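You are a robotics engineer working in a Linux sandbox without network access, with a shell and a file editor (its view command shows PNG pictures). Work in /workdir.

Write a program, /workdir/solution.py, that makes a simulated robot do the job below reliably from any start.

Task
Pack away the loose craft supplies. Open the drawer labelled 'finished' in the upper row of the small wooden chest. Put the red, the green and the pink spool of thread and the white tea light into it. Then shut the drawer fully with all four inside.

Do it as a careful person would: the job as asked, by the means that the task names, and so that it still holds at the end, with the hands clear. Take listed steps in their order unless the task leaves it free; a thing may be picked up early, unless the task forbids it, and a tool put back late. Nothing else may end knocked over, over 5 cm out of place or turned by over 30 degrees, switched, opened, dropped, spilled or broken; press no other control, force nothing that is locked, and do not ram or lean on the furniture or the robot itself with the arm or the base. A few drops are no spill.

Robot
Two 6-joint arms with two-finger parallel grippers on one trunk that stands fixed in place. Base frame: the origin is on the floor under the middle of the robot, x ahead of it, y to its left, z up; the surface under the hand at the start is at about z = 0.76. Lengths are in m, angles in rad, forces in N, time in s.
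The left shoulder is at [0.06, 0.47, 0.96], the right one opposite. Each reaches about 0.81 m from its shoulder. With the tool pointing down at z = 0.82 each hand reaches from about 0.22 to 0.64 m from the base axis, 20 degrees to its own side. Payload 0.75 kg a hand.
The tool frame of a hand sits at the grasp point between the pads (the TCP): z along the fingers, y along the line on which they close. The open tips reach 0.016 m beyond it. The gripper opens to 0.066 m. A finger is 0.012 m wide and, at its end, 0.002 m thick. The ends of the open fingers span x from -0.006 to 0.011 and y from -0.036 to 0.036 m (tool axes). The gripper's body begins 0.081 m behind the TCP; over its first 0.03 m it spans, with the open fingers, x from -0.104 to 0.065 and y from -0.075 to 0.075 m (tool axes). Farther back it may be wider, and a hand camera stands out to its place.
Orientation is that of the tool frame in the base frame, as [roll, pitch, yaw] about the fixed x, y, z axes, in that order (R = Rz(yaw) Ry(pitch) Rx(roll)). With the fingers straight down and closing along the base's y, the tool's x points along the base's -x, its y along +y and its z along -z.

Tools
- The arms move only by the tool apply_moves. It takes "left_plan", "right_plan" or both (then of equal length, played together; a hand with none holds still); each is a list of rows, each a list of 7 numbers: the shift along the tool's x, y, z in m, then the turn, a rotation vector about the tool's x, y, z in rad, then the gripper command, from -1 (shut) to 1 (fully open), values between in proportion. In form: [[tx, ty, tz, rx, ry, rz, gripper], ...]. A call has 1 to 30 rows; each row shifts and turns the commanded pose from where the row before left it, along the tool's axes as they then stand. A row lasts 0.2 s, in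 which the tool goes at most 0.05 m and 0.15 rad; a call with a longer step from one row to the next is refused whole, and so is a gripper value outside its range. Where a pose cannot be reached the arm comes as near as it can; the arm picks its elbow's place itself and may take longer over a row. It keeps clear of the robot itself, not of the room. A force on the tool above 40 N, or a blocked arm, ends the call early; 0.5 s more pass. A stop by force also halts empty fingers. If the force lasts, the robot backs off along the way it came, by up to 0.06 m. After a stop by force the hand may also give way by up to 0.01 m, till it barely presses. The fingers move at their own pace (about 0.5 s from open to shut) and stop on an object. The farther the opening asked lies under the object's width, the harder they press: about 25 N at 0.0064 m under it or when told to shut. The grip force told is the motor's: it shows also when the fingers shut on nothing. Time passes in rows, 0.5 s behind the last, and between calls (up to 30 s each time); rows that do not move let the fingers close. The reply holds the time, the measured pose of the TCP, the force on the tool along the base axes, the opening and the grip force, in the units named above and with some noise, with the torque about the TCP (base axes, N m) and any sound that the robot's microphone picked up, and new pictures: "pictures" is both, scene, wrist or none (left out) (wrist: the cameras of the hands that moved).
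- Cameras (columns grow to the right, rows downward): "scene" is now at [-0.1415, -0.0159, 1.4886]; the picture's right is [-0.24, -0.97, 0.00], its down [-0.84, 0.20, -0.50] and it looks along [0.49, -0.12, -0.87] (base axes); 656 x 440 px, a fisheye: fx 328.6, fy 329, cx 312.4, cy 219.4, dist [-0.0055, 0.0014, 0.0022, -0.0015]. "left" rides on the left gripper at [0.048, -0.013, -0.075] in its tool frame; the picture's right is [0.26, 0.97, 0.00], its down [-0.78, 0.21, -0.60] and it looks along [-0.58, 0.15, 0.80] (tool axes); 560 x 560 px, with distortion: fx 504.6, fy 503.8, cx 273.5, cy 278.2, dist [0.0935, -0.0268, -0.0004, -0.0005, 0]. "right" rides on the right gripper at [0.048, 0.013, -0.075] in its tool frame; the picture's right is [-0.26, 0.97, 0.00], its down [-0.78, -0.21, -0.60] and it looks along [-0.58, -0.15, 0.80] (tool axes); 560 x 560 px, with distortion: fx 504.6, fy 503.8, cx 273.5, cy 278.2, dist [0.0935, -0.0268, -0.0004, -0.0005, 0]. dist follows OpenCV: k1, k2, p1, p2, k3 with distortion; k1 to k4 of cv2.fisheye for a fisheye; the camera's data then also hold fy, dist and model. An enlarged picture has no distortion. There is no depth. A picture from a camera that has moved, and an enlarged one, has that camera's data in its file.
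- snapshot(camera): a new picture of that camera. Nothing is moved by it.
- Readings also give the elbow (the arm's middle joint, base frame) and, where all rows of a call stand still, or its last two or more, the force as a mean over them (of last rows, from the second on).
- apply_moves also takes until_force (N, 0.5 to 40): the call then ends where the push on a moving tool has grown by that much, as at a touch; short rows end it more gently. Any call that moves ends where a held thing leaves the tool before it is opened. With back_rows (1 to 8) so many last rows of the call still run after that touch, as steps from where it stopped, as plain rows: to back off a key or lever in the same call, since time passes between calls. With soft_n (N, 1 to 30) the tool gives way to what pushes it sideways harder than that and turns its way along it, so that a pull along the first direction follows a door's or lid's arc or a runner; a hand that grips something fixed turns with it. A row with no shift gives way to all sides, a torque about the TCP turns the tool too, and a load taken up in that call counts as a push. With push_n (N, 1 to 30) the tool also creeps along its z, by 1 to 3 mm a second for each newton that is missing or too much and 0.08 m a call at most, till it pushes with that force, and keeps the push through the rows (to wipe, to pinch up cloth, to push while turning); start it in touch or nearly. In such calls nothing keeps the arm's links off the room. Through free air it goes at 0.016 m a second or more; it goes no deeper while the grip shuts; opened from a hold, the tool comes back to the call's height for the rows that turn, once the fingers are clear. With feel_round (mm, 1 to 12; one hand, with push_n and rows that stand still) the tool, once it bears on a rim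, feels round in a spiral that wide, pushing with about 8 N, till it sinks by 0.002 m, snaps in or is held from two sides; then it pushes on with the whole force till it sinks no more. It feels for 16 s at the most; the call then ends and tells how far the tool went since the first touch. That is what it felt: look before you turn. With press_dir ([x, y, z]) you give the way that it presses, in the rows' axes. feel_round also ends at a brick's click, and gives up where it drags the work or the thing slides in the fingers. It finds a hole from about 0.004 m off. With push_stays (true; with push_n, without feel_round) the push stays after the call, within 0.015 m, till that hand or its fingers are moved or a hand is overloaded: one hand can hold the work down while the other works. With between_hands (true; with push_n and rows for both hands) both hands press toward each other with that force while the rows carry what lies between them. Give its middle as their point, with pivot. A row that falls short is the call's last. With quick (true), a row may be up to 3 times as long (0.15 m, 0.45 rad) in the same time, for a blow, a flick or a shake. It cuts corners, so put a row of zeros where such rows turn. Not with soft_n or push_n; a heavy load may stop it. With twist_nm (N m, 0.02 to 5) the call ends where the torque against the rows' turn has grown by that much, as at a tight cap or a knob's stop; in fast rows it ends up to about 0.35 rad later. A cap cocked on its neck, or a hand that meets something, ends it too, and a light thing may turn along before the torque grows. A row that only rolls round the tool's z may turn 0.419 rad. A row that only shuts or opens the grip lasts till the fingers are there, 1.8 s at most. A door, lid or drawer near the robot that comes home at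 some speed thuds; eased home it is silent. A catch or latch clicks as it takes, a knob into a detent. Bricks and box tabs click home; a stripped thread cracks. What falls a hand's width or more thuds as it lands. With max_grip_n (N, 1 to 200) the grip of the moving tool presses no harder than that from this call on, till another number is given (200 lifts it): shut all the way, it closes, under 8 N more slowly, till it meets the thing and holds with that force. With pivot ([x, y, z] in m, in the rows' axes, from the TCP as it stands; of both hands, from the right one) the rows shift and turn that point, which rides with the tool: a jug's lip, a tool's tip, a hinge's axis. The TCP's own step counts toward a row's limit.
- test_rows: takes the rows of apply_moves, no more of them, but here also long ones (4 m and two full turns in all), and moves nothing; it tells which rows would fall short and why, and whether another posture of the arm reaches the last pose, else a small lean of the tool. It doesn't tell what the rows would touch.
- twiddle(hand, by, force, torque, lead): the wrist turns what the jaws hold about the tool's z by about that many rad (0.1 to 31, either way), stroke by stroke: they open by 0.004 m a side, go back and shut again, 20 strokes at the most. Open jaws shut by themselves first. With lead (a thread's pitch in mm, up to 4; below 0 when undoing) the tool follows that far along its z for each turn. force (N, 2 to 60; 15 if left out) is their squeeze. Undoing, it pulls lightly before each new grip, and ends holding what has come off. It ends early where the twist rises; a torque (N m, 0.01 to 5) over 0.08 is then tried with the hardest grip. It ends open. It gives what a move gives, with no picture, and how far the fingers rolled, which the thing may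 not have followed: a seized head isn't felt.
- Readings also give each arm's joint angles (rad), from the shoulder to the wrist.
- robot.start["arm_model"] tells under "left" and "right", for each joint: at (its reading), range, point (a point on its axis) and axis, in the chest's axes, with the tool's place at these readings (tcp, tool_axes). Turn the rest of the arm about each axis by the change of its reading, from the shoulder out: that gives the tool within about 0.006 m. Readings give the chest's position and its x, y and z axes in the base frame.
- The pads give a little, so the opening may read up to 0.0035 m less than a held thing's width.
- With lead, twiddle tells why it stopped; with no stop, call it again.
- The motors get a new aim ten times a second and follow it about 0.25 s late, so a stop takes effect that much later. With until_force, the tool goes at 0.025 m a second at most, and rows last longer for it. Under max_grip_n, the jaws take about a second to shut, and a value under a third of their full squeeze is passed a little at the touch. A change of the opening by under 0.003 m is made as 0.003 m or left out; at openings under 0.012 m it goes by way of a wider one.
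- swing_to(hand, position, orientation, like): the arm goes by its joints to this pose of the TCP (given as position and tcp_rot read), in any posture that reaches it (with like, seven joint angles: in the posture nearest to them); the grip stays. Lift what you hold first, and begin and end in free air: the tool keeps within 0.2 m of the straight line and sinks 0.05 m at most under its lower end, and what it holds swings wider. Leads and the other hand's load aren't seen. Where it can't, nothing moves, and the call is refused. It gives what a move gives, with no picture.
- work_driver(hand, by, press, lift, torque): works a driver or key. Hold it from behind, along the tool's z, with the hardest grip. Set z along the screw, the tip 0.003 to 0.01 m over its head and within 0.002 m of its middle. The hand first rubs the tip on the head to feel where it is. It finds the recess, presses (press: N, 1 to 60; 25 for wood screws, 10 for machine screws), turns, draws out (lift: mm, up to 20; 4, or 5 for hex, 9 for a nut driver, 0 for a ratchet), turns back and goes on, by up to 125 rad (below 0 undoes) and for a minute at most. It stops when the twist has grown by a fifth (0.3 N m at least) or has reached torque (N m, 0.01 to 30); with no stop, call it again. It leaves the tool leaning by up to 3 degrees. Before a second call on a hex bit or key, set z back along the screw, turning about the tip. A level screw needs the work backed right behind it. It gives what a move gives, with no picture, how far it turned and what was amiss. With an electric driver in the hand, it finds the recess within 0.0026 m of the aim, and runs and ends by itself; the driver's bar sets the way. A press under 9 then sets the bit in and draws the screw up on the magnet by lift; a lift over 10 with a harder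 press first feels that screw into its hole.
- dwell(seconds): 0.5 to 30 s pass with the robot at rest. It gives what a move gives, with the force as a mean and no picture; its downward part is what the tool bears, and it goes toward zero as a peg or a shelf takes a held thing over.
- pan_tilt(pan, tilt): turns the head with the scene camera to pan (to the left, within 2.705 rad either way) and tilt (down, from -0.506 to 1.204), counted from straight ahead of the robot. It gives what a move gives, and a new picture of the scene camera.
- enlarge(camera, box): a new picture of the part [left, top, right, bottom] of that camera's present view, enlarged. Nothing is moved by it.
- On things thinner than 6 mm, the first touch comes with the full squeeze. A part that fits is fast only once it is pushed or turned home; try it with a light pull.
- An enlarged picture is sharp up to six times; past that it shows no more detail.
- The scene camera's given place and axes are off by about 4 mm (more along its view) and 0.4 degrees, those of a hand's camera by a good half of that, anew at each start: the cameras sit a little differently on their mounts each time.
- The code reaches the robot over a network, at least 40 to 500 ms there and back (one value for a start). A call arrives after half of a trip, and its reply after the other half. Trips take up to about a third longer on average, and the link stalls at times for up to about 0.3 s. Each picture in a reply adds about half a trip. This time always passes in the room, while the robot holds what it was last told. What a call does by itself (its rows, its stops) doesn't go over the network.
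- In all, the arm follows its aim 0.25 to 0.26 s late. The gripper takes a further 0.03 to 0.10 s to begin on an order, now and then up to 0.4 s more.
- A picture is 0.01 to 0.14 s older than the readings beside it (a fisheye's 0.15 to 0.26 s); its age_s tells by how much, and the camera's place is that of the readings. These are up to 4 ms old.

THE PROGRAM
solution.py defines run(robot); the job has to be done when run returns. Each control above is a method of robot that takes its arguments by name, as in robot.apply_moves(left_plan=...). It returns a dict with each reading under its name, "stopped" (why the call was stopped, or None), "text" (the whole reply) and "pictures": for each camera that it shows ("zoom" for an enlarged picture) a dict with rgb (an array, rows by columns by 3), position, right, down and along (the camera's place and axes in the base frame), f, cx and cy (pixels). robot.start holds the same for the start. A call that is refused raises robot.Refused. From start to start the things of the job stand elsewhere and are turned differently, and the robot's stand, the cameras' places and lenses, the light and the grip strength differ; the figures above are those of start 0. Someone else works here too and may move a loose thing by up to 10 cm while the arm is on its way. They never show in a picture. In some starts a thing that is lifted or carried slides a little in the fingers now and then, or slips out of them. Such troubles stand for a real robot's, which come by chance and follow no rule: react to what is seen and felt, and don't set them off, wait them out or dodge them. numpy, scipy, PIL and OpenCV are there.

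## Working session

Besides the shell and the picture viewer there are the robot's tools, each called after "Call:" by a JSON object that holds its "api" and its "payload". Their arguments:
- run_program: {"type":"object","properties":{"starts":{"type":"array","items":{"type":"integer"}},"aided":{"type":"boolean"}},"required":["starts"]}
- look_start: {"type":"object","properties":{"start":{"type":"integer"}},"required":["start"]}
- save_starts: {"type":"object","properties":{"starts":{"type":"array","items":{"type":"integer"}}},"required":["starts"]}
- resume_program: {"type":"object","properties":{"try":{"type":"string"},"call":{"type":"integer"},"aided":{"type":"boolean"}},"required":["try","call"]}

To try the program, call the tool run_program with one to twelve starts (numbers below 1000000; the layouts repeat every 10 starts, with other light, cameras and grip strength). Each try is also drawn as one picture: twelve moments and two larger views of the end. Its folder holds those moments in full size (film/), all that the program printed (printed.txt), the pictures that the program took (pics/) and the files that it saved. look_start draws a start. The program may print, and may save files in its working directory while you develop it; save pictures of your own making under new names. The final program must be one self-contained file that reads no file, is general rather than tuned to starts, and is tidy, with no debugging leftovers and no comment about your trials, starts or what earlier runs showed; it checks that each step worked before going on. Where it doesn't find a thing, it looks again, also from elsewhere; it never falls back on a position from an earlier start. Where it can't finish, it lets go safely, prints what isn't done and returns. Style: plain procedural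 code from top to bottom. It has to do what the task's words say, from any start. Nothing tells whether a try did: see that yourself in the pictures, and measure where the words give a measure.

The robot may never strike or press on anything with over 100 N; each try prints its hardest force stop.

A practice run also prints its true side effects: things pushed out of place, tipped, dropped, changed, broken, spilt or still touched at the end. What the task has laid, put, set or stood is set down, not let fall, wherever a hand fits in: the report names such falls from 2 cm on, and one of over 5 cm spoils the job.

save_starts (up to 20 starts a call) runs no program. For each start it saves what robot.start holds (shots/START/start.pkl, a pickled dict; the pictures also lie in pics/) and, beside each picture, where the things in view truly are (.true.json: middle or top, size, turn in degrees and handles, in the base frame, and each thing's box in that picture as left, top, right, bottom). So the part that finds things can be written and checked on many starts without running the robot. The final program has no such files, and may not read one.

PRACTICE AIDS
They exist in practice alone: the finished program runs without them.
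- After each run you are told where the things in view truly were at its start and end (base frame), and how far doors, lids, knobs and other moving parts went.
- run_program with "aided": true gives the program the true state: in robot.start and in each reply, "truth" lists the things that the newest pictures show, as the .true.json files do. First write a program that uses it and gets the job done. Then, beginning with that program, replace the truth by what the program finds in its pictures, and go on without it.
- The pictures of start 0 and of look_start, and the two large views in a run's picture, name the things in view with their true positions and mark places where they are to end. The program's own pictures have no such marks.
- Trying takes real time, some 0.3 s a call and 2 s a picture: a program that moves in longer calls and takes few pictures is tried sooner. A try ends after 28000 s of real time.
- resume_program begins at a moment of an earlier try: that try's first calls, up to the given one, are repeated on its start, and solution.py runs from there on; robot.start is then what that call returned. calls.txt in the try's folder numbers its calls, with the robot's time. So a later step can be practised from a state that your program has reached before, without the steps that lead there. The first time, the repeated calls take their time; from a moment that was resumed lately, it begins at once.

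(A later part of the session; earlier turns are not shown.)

```bash
cd /workdir && ls && wc -l src/*.py && cat src/1_head.py
```

```text
dev
pics
runs
shots
solution.py
src
start0
view
  289 src/1_head.py
  398 src/2_vision.py
  246 src/3_plan.py
  348 src/4_steps.py
   33 src/9_run.py
 1314 total
"""Open the drawer labelled 'finished', put three spools and a tea light into it, and shut it.

The head camera finds the chest and the things. The hand cameras measure the arms' errors
against the chest's labels and knobs, aim each grasp and watch what is held. A pose is a
pair: the true position and the true orientation of a tool in the base frame.
"""
import itertools

import cv2
import numpy as np
from scipy.spatial.transform import Rotation

UP = np.array([0.0, 0.0, 1.0])
TABLE = 0.76
SIDE = {'left': 1, 'right': -1}

# The chest, in its own frame: the origin lies on the table under the middle of its front.
CELLS = np.array([[0.0, 0.128 * column, 0.096 * row] for row in (1, 0) for column in (-1, 0, 1)])
LABEL = np.array([-0.0080, 0.0, 0.0740])
LABEL_HALF = np.array([0.0, 0.0301, 0.00915])
KNOB = np.array([-0.0237, 0.0, 0.0389])
DRAWER_FLOOR = 0.015
DRAWER_TRAVEL = 0.12

# The word on the label as it is written, at 0.6 mm a character.
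WORD = [
    '.....##..........................###..............###..',
    '....####........................####..............###..',
    '...#####........................####.............####..',
    '...##.##.......................##.##.............####..',
    '...##.####..........##.........##.##.............####..',
    '..##.##.##..........##.........####.............#####..',
    '..####........................#####.............####...',
    '.######.........#.............####..............####...',
    '.########...##.###.##....##...#######..####...#####....',
    '.###...##..#######.##....##...#######.######.######....',
    '.##..#.##..######..##...###...######..##.######.###....',
    '.##.##.##..###.##..##..#####..###.##..####..##..##.....',
    '.##.##.##.####.##.###.###.##..###.##..###...##..##.....',
    '.##.##.######..#########..######..################.....',
    '.##.##.######..########.########...###.###########.....',
    '.##.##...................##............................',
    '.##.##.................................................',
    '.#####.................................................',
    '..###..................................................',
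    '..###..................................................',
]

# The things: radius, height, and how far above their middle they are gripped.
TEA_LIGHT = 'white tea light'
THINGS = {'red spool': (0.014, 0.043, 0.012), 'green spool': (0.014, 0.043, 0.012),
          'pink spool': (0.014, 0.043, 0.012), TEA_LIGHT: (0.019, 0.0155, 0.007)}

# Each thing's berth in the drawer, for the left hand: x, y, and the hand's yaw, tilt and lean.
BERTHS = {'red spool': (0.127, -0.005, 0.0, 0.78, 0.05), 'green spool': (0.097, 0.004, -0.1, 0.52, 0.0),
          'pink spool': (0.080, -0.034, -1.35, 0.48, -0.1), TEA_LIGHT: (0.052, 0.0, 0.0, 0.3, 0.05)}

# The hand: the point between the pads that takes a thing, and the wrist's longest reach.
PADS = np.array([0.002, 0.0, 0.008])
FULL_GAP = 0.066
REACH = 0.591

# All that is measured together lies in one vector with one covariance.
JOINT_ERRORS = {'left': slice(0, 6), 'right': slice(9, 15)}
ARM_SHIFT = {'left': slice(6, 9), 'right': slice(15, 18)}
HEAD_ERROR = slice(18, 24)
CHEST = slice(24, 28)
DRAWN_OUT = slice(28, 34)
LOOK_ERROR = slice(34, 40)
ARM_DOUBT = [0.012, 0.012, 0.012, 0.04, 0.035, 0.06, 0.005, 0.005, 0.005]
LOOK_DOUBT = [0.003] * 3 + [0.0005] * 3
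DOUBT = np.array(ARM_DOUBT * 2 + [0.007] * 3 + [0.004, 0.004, 0.006] + [0.02, 0.02, 0.003, 0.03]
                 + [0.001] * 6 + LOOK_DOUBT)


# Geometry

def unit(v):
    return v / np.maximum(np.linalg.norm(v, axis=-1, keepdims=True), 1e-12)


def turn(vector):
    return Rotation.from_rotvec(vector).as_matrix()


def turn_between(first, second):
    return Rotation.from_matrix(second @ first.T).as_rotvec()


def attitude(yaw, tilt, lean=0.0):
    """Fingers down, tilted outward along the heading yaw, the wrist leant to the left."""
    return Rotation.from_euler('ZYX', np.stack(np.broadcast_arrays(yaw, np.pi - tilt, lean), -1)).as_matrix()


def blend(start, goal, shares):
    """Poses on the straight way between two poses: an array of positions and one of orientations."""
    return start[0] + np.outer(shares, goal[0] - start[0]), turn(np.outer(shares, turn_between(start[1], goal[1]))) @ start[1]


def stacked(poses):
    return tuple(np.array(part) for part in zip(*poses))


def span(start, goal):
    """The length of a move, with a turn counted as the way that it takes the hand's body."""
    return max(np.linalg.norm(goal[0] - start[0]), 0.2 * np.linalg.norm(turn_between(start[1], goal[1])))


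def chest_frame(state):
    return state[CHEST][:3], turn([0, 0, state[CHEST][3]])


def table_height(job):
    return job['state'][CHEST][2]


def drawn_out(job):
    return job['state'][DRAWN_OUT][job['drawer']]


def at_cell(job, points):
    """Points given from the middle of the lower front edge of the drawer's cell."""
    origin, axes = chest_frame(job['state'])
    return origin + (CELLS[job['drawer']] + points) @ axes.T


def at_drawer(job, points):
    """Points that go with the drawer, given as they lie in the cell when it is shut."""
    return at_cell(job, points - np.array([drawn_out(job), 0, 0]))


def facing_chest(job, yaw, tilt, lean=0.0):
    return attitude(job['state'][CHEST][3] + yaw, tilt, lean)


# The arms

def describe_arm(start, hand):
    model = start['arm_model'][hand]
    joints = [i for i, axis in enumerate(model['axis']) if any(axis)]
    lift = np.array(start['chest position'])
    return {'joints': joints, 'zero': np.array(model['at'])[joints],
            'axes': unit(np.array(model['axis'])[joints]), 'points': np.array(model['point'])[joints] + lift,
            'tcp': np.array(model['tcp']) + lift, 'tool': Rotation.from_matrix(np.array(model['tool_axes']).T).as_matrix(),
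            'slack': np.zeros(6), 'grip': 1.0, 'mount': np.zeros(3), 'measured': False, 'load': None}


def take_readings(job, reply):
    for hand in SIDE:
        arm = job[hand]
        arm['angles'] = np.array(reply[hand + '_joint angles'])[arm['joints']]
        arm['gap'] = reply[hand + '_opening']


def chain(arm, angles):
    """The tool's position and orientation at these joint angles, and its Jacobian."""
    axes, points = np.empty((6, 3)), np.empty((6, 3))
    rotation, shift = np.eye(3), np.zeros(3)
    for i, step in enumerate(turn(arm['axes'] * (angles - arm['zero'])[:, None])):
        axes[i], points[i] = rotation @ arm['axes'][i], rotation @ arm['points'][i] + shift
        rotation = rotation @ step
        shift = points[i] - rotation @ arm['points'][i]
    position = rotation @ arm['tcp'] + shift
    return position, rotation @ arm['tool'], np.hstack([np.cross(axes, position - points), 0.2 * axes]).T


def true_pose(job, hand, angles=None, state=None):
    state = job['state'] if state is None else state
    angles = job[hand]['angles'] if angles is None else angles
    position, rotation, _ = chain(job[hand], angles + state[JOINT_ERRORS[hand]])
    return position + state[ARM_SHIFT[hand]], rotation


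def joint_angles(job, hand, pose, guess):
    """The readings at which the tool truly has this pose, or None."""
    errors, angles = job['state'][JOINT_ERRORS[hand]], guess.copy()
    for _ in range(25):
        position, rotation, jacobian = chain(job[hand], angles + errors)
        miss = np.r_[pose[0] - job['state'][ARM_SHIFT[hand]] - position, 0.2 * turn_between(rotation, pose[1])]
        if np.abs(miss).max() < 5e-5:
            return angles
        step = np.linalg.solve(jacobian.T @ jacobian + 1e-6 * np.eye(6), jacobian.T @ miss)
        angles += step / max(1.0, np.abs(step).max() / 0.4)
    return None


def wrist_offset(job, hand, poses):
    return poses[0] - 0.2 * poses[1][..., 2] - job[hand]['points'][1] - job['state'][ARM_SHIFT[hand]]


def stretch(job, hand, poses):
    """The distance from shoulder to wrist that the motors read at these poses."""
    length = np.linalg.norm(wrist_offset(job, hand, poses), axis=-1)
    bend = 2 * np.arccos(np.minimum(length / 0.606, 1.0)) - job['state'][JOINT_ERRORS[hand]][2]
    return np.maximum(length - 0.005, 0.606 * np.cos(bend / 2))


def in_reach(job, hand, poses, longest=REACH):
    """Whether the arm takes these poses with a bent elbow and a bent wrist."""
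    wrist, along, length = wrist_offset(job, hand, poses), poses[1][..., 2], stretch(job, hand, poses)
    slope = (np.arcsin(unit(wrist)[..., 2]) - np.arccos(np.minimum(length / 0.606, 1.0)))[..., None]
    ahead = unit(wrist * [1, 1, 0])
    forearm, left = ahead * np.cos(slope) + UP * np.sin(slope), np.cross(UP, ahead)
    straight, sideways, flex = [np.sum(along * way, -1) for way in (forearm, left, np.cross(left, forearm))]
    return (length > 0.2) & (length < longest) & (flex > -0.3 * np.abs(sideways)) & (straight > -0.58) & (straight < 0.97)


def aim(arm, angles, slack):
    """The command that holds the joints at these angles; slack is their place in the friction band."""
    position, rotation, _ = chain(arm, angles)
    lever = np.sum((position - 0.2 * rotation[:, 2] - arm['points'][1])[:2] ** 2)
    band = np.array([0.002, 0.009 + 0.042 * lever, 0.007, 0.003, 0.005, 0.003])
    sag = np.array([0.0, 0.008 - 0.077 * lever, 0.0, 0.0, 0.0, 0.0])
    return chain(arm, angles + sag + band * slack)[:2]


def send(job, hand, rows, **options):
    reply = job['robot'].apply_moves(**{hand + '_plan': [[float(x) for x in row] for row in rows]}, **options)
    take_readings(job, reply)
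    return reply


def move(job, hand, goal, step=0.024):
    """Go straight to the pose, leading each joint by its friction. False if the move was cut short."""
    arm, start = job[hand], true_pose(job, hand)
    count = int(np.clip(np.ceil(1.3 * span(start, goal) / step), 1, 27))
    even = np.arange(1, count + 1) / count
    angles, slack = arm['angles'], arm['slack']
    command, rows = aim(arm, angles, slack), []
    before = angles, slack  #dev
    for pose in zip(*blend(start, goal, even - 0.1 * np.sin(2 * np.pi * even) / np.pi)):
        following = joint_angles(job, hand, pose, angles)
        if following is None:
            note('no angles', pose[0])  #dev
            break
        angles, slack = following, np.clip(slack + (following - angles) / 0.0015, -1, 1)
        target = aim(arm, angles, slack)
        parts = int(np.ceil(span(command, target) / 0.028 + 1e-6))
        for part in zip(*blend(command, target, np.arange(1, parts + 1) / parts)):
            rows.append([*command[1].T @ (part[0] - command[0]), *command[1].T @ turn_between(command[1], part[1]), arm['grip']])
            command = part
    arm['slack'] = slack
    for first in range(0, len(rows), 30):
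        reply = send(job, hand, rows[first:first + 30])
        if reply['stopped']:
            note('stopped', reply['stopped'], reply[hand + '_ft_force'])  #dev
            arm['slack'] = np.zeros(6)
            send(job, hand, [[0] * 6 + [arm['grip']]] * 3)
            return False
    note_move(job, hand, goal, reply if rows else None, before, (angles, slack))  #dev
    return following is not None


def miss(job, hand, goal):
    return span(true_pose(job, hand), goal)


def settle(job, hand, goal, within=0.0015, step=0.01):
    """Move to the pose and correct by the readings. False if the hand is held up or loses its load."""
    loaded, offs = holding(job, hand), []
    for _ in range(4):
        move(job, hand, goal, step)
        position, rotation = true_pose(job, hand)
        offs.append(max(np.linalg.norm(goal[0] - position), 0.08 * np.linalg.norm(turn_between(rotation, goal[1]))))
        if loaded and not holding(job, hand) or len(offs) > 1 and min(offs[-2:]) > 0.0055:
            return False
        if offs[-1] < within:
            break
    return True


def holding(job, hand):
    """Whether the fingers still stand on the load; a lost load is forgotten."""
    arm = job[hand]
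    if arm['load'] and arm['gap'] < 2 * THINGS[arm['load']['name']][0] - 0.012:
        print('The', arm['load']['name'], 'slipped out of the fingers.')
        arm['load'] = None
    return arm['load'] is not None


def set_gap(job, hand, gap):
    job[hand]['grip'] = float(np.clip(2 * gap / FULL_GAP - 1, -1, 1))
    send(job, hand, [[0] * 6 + [job[hand]['grip']]] * 2)


def squeeze(job, hand, force):
    job[hand]['grip'] = -1.0
    send(job, hand, [[0] * 6 + [-1.0]] * 3, max_grip_n=force)
    return job[hand]['gap']
```

```bash
cd /workdir && cat src/4_steps.py
```

```text
# Getting about and looking

def travel(job, hand, goal):
    """Go to the pose by a clear way. Ends early if a load is lost."""
    loaded = holding(job, hand)
    for _ in range(4):
        way = route(job, hand, goal)
        note('no route', true_pose(job, hand)[0], goal[0]) if way is None else 0  #dev
        arrived = way and all(move(job, hand, pose) for pose in way) and miss(job, hand, goal) < 0.02
        if arrived or loaded and not holding(job, hand):
            return
    raise RuntimeError(f'the {hand} hand found no clear way')


def park(job, hand):
    pose = np.array([0.30, 0.45 * SIDE[hand], 1.12]), attitude(0.0, 0.1)
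    if miss(job, hand, pose) < 0.06:
        return
    if job['drawer'] is None:
        move(job, hand, pose)
    else:
        travel(job, hand, pose)


def free_pose(job, hand, pose):
    return in_reach(job, hand, pose) and room(job, hand_points(hand, job[hand]['gap']), stacked([pose]), obstacles(job))[0] > 0.02


def look_at_front(job, hand):
    view = hand_view(job, hand)
    if not job[hand]['measured']:
        measure_mount(job, view)
    return job[hand]['measured'] and measure_front(job, view)


def calibrate(job, hand):
    """Measure the arm's errors by looking at the chest's front from several poses."""
    side, done = SIDE[hand], 0
    target = at_cell(job, [0, -0.45 * CELLS[job['drawer']][1], 0])
    set_gap(job, hand, FULL_GAP)
    for x, y, z, tilt in ((-0.22, 0.13, 0.11, 0.3), (-0.17, 0.2, 0.03, 0.55), (-0.21, 0.0, 0.04, 0.5),
                          (-0.11, 0.03, 0.07, 0.3), (-0.2, 0.07, 0.13, 0.15), (-0.23, 0.16, 0.03, 0.6)):
        position = at_cell(job, [x, side * y, z])
        pose = position, attitude(np.arctan2(target[1] - position[1], target[0] - position[0] + 0.06) - 0.19 * side, tilt)
        if done < 4 and free_pose(job, hand, pose):
            travel(job, hand, pose)
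            done += look_at_front(job, hand)
    note('calibrated', hand, done, np.round(np.degrees(job['state'][JOINT_ERRORS[hand]]), 1), np.round(job['state'][ARM_SHIFT[hand]] * 1000, 1))  #dev
    if done < 2:
        raise RuntimeError(f'the {hand} hand could not make out the chest')
    job['calibrated'].add(hand)


def survey(job):
    """With both arms aside, note how the drawer stands and which things are on the table, and where."""
    for hand in SIDE:
        park(job, hand)
    measure_drawer(job)
    around = at_cell(job, [-0.13, 0, 0]) * [1, 1, 0] + table_height(job) * UP
    job['survey'] = head_view(job, around, 170)
    found = {name: find_thing(job, job['survey'], name, around, (0.21, 0.46), table_height(job)) for name in THINGS}
    job['things'] = {name: thing for name, thing in found.items() if thing}
    job['stowed'] = {name: thing for name, thing in job['stowed'].items() if name not in job['things']}


def look_in_drawer(job, hand):
    """Note the things that the hand's camera sees in the drawer from where it is. Gives their names."""
    view, seen, floor = hand_view(job, hand), [], at_drawer(job, [0.077, 0, DRAWER_FLOOR])
    origin, axes = at_drawer(job, np.zeros(3)), chest_frame(job['state'])[1]
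    for name in THINGS:
        thing = name not in job['things'] and find_thing(job, view, name, floor, (0.07, 0.042), floor[2])
        if thing:
            job['stowed'][name] = {'middle': (thing['middle'] - origin) @ axes, 'axis': thing['axis'] @ axes}
            seen.append(name)
    note('in drawer', [(n[:5], np.round(job['stowed'][n]['middle'], 3).tolist(), round(float(job['stowed'][n]['axis'][2]), 1)) for n in seen])  #dev
    return seen


def search_drawer(job, hand, name):
    """Look for the thing in the open drawer from several sides."""
    side = SIDE[hand]
    set_gap(job, hand, FULL_GAP)
    for x, y, yaw in ((0.03, 0.0, -0.2), (0.04, 0.04, -1.6), (0.07, 0.02, -2.2), (0.0, 0.02, -0.5)):
        poses = [(at_drawer(job, [x, side * y, 0.125]), facing_chest(job, side * yaw, tilt)) for tilt in (0.0, 0.1, 0.2, 0.3, 0.4)]
        pose = next((pose for pose in poses if free_pose(job, hand, pose)), None)
        if pose:
            travel(job, hand, pose)
            if name in look_in_drawer(job, hand):
                return True
    return False


# The drawer

def knob_pose(job):
    rotation = facing_chest(job, 0.0, 0.9)
    return at_drawer(job, KNOB) - rotation @ [0.002, 0, 0.005], rotation


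def along_runners(job, pose, way):
    return pose[0] - way * chest_frame(job['state'])[1][:, 0], pose[1]


def go_to_knob(job, hand, gap):
    """Bring the open fingers to either side of the knob, by sight."""
    set_gap(job, hand, FULL_GAP)
    travel(job, hand, along_runners(job, knob_pose(job), 0.06))
    if not look_at_front(job, hand):
        return False
    set_gap(job, hand, gap)
    settle(job, hand, along_runners(job, knob_pose(job), 0.022))
    look_at_front(job, hand)
    return settle(job, hand, knob_pose(job), step=0.006)


def leave_knob(job, hand):
    """Draw the hand back and measure how far the drawer stands out now."""
    pose = true_pose(job, hand)
    out = drawn_out(job) + (knob_pose(job)[0] - pose[0])[0]
    move(job, hand, along_runners(job, pose, 0.06), 0.012)
    set_gap(job, hand, FULL_GAP)
    doubt_chest(job, np.clip(out, 0, DRAWER_TRAVEL), 0.001)
    look_at_front(job, hand)
    survey(job)


def open_drawer(job, hand):
    for _ in range(4):
        if drawn_out(job) > DRAWER_TRAVEL - 0.003:
            return
        if go_to_knob(job, hand, 0.04) and 0.011 < squeeze(job, hand, 20) < 0.024:
            start, out = true_pose(job, hand), drawn_out(job)
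            for goal, step in ((DRAWER_TRAVEL - 0.01, 0.007), (DRAWER_TRAVEL + 0.001, 0.003), (DRAWER_TRAVEL + 0.001, 0.003)):
                if goal - out > (start[0] - true_pose(job, hand)[0])[0] + 0.002:
                    move(job, hand, along_runners(job, start, goal - out), step)
        set_gap(job, hand, 0.04)
        leave_knob(job, hand)
    if drawn_out(job) < DRAWER_TRAVEL - 0.005:
        raise RuntimeError('the drawer did not open fully')


def shut_drawer(job, hand):
    """Ease the drawer home with a fingertip on each side of its knob."""
    for beyond in (0.002, 0.004, 0.006, 0.006):
        if go_to_knob(job, hand, 0.034):
            home = along_runners(job, knob_pose(job), -drawn_out(job) - 0.005)
            if drawn_out(job) > 0.012:
                move(job, hand, along_runners(job, home, 0.012), 0.006)
            move(job, hand, along_runners(job, home, -beyond), 0.002)
        leave_knob(job, hand)
        if drawn_out(job) < 0.0012:
            return
    raise RuntimeError('the drawer did not shut fully')


# Taking and setting down

def sight(job, hand, name, within):
    """Look at the thing with the hand's camera. Gives how far it is from where it was thought, or None."""
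    before = job['things'][name]
    thing = find_thing(job, hand_view(job, hand), name, before['middle'], (within, within), table_height(job))
    if thing is None:
        return None
    job['things'][name] = thing
    return max(np.linalg.norm(thing['middle'] - before['middle']), 0.03 * np.linalg.norm(np.cross(thing['axis'], before['axis'])))


def load_shifted(job, hand):
    """Look at how the load sits in the fingers. True if it has slid or turned in them, or is gone."""
    view = hand_view(job, hand)
    if not holding(job, hand):
        return True
    load, grid = job[hand]['load'], np.arange(-0.018, 0.019, 0.003)
    likeness = likeness_to(view, load['name'])
    fit = fit_thing(view, load['name'], likeness, load['middle'], load['axis'], [0.002, 0.0005, 0.002, 0.02, 0.08, 0.02], 18)
    if fit['share'] < 0.8:
        tries = [(load['middle'] + [x, 0, z], turn([0, swing, 0]) @ load['axis'], [0.003, 0.0005, 0.003, 0.02, 0.15, 0.02])
                 for x, z, swing in itertools.product(grid, grid, np.arange(-5, 6) * 0.25)]
        fit = best_match(view, load['name'], likeness, *map(np.array, zip(*tries)))
    if fit is None:
        note('load not made out')  #dev
        return False
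    shift, ray = fit['middle'] - load['middle'], unit(load['middle'] - view['eye'])
    shifted = np.linalg.norm(shift - 0.7 * (shift @ ray) * ray) > 0.0022 or abs(fit['axis'] @ load['axis']) < np.cos(0.12)
    note('load', shifted, np.round(load['middle'] * 1000, 1), np.round(shift * 1000, 1), 'swing', round(np.cross(load['axis'], fit['axis'])[1], 2), fit['hits'], round(fit['share'], 2), job[hand]['gap'])  #dev
    if shifted:
        load.update(middle=fit['middle'] * [1, 0, 1], axis=unit(fit['axis'] * [1, 0, 1]))
    return shifted


def pick_up(job, hand, name, grasp):
    """Take the thing, looking at it all the way, and lift it a little. Tells whether it is in the hand."""
    set_gap(job, hand, open_gap(name))
    far = approach(hand, grasp)[0]
    travel(job, hand, far)
    for stage, (within, allowed) in enumerate(((0.021, 0.015), (0.015, 0.008), (0.012, 0.005))):
        moved = sight(job, hand, name, within)
        in_place = stage == 2 if moved is None else moved < allowed
        thing = job['things'][name]
        twist = 0.0 if stands(thing) else np.arcsin(np.clip(grasp[1][:, 1] @ thing['axis'], -1, 1)) * np.sign(grasp[1][:, 0] @ thing['axis'])
        rotation = turn(-twist * UP) @ grasp[1] if stage < 2 else grasp[1]
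        grasp = grip_point(name, thing) - rotation @ PADS, rotation
        goal = grasp if stage else approach(hand, grasp)[1]
        if not in_place or miss(job, hand, goal) > 0.0025 and not settle(job, hand, goal, 0.002):
            note('not where expected', name, stage, moved)  #dev
            move(job, hand, far, 0.012)
            return False
    if not -0.007 < squeeze(job, hand, 12) - 2 * THINGS[name][0] < 0.003:
        note('bad grip', job[hand]['gap'])  #dev
        set_gap(job, hand, open_gap(name))
        move(job, hand, far, 0.012)
        return False
    position, rotation = true_pose(job, hand)
    job[hand]['load'] = load_of(name, job['things'].pop(name), (position, rotation))
    move(job, hand, (position + 0.015 * UP - 0.015 * rotation[:, 2], rotation), 0.01)
    load_shifted(job, hand)
    return holding(job, hand)


def touch_down(job, hand, pose):
    """Lower the load till it bears, and loosen the fingers. Gives the thing as it is left."""
    load = job[hand]['load']
    for _ in range(2):
        if true_pose(job, hand)[0][2] > pose[0][2] + 0.0005:
            move(job, hand, (pose[0] - 0.001 * UP, pose[1]), 0.002)
    position, rotation = true_pose(job, hand)
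    note('touch', np.round((position - pose[0]) * 1000, 1))  #dev
    set_gap(job, hand, loose_gap(load['name']))
    job[hand]['load'] = None
    return {'middle': position + rotation @ load['middle'], 'axis': rotation @ load['axis']}


def set_on_table(job, hand):
    """Set the load down on a bare place, and draw the hand back."""
    name, near = job[hand]['load']['name'], true_pose(job, hand)[0]
    for last in (False, False, True):
        pose = plan_setting(job, hand, job[hand]['load'], near)
        if pose is None:
            raise RuntimeError(f'there is no free place for the {name}')
        travel(job, hand, (pose[0] + 0.025 * UP, pose[1]))
        shifted = load_shifted(job, hand)
        if not holding(job, hand):
            return
        if last or not shifted:
            break
    settle(job, hand, (pose[0] + 0.003 * UP, pose[1]), 0.0025, 0.005)
    if holding(job, hand):
        job['things'][name] = touch_down(job, hand, pose)
    set_gap(job, hand, open_gap(name))
    move(job, hand, approach(hand, true_pose(job, hand))[0], 0.012)


def plan_fetch(job, name, out=None):
    """The hand and the grasp that best move the thing to a handier place, or None."""
    thing, options = job['things'][name], []
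    tilts = [0.45, 0.3, 0.15, 0.6, 0.75, 0.9] if stands(thing) else [0.88, 0.75, 0.6, 0.45, 0.3, 0.1]
    for hand in SIDE:
        grasp = plan_grasp(job, hand, name, tilts, out)
        if grasp and plan_setting(job, hand, load_of(name, thing, grasp), thing['middle']):
            off = abs(np.arctan2(-grasp[1][2, 0], -grasp[1][2, 2]) - tilts[0])
            options.append((stretch(job, hand, grasp) + 0.2 * off + 0.03 * (hand not in job['calibrated']), hand, grasp))
    return min(options)[1:] if options else None


def fetch(job, name):
    """Stand the thing where the drawer's hand takes it well. False if no hand can get at it."""
    plan = plan_fetch(job, name)
    if plan and plan[0] not in job['calibrated']:
        calibrate(job, plan[0])
        park(job, plan[0]) if plan_fetch(job, name) is None else None
        plan = plan_fetch(job, name)
    if plan is None:
        return False
    hand, grasp = plan
    note('fetch', name, hand, np.round(grasp[0], 3))  #dev
    park(job, 'right' if hand == 'left' else 'left')
    if pick_up(job, hand, name, grasp):
        set_on_table(job, hand)
    else:
        job['failures'] += 1
    return True


def go_down(job, hand, way):
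    """Follow the way into the drawer while all goes well. Gives the number of poses reached."""
    for i, pose in enumerate(way[:-1]):
        if not settle(job, hand, pose, 0.003 if i < 2 else 0.0022, 0.008):
            return i
        if i in (0, len(way) - 2) and load_shifted(job, hand):
            return i
    return len(way) if settle(job, hand, (way[-1][0] + 0.002 * UP, way[-1][1]), 0.002, 0.004) else len(way) - 1


def put_in(job, hand):
    """Stand the load in the drawer and draw the hand out again; if that fails, set it back on the table."""
    name = job[hand]['load']['name']
    for _ in range(3):
        way, space = plan_in_drawer(job, hand, job[hand]['load'])
        if space < 0.001 or askew(job[hand]['load'], way[-1][1]) > 0.4:
            break
        travel(job, hand, way[0])
        reached = go_down(job, hand, way) if holding(job, hand) else 0
        note('reached', reached, 'of', len(way))  #dev
        if reached == len(way):
            thing = touch_down(job, hand, way[-1])
            job['stowed'][name] = {'middle': thing['middle'] - at_drawer(job, np.zeros(3)), 'axis': thing['axis']}
        for i in reversed(range(min(reached, len(way) - 1))):
            move(job, hand, way[i], 0.008)
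            if i == 3 and not holding(job, hand):
                look_in_drawer(job, hand)
        if not holding(job, hand):
            return
        if reached:
            break
    job['failures'] += 1
    set_on_table(job, hand)


def clear_the_way(job):
    """Move those things aside that no hand could get at with the drawer open."""
    for name in THINGS:
        for _ in range(5):
            if name not in job['things'] or plan_fetch(job, name, DRAWER_TRAVEL) or not fetch(job, name):
                break
            survey(job)


def stow(job, hand, name):
    """Get the thing into the drawer, from wherever it is found. False if that cannot be done."""
    job['failures'], uncovered = 0, False
    while name not in job['stowed'] and job['failures'] < 6:
        open_drawer(job, hand)
        thing = job['things'].get(name)
        grasp = thing and stands(thing) and plan_grasp(job, hand, name, berth_tilts(name))
        if grasp:
            if pick_up(job, hand, name, grasp):
                put_in(job, hand)
            job['failures'] += 0.5
        elif not (fetch(job, name) if thing else search_drawer(job, hand, name)):
            if uncovered:
                return False
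            shut_drawer(job, hand)
            clear_the_way(job)
            uncovered = True
        survey(job)
    return name in job['stowed']
```

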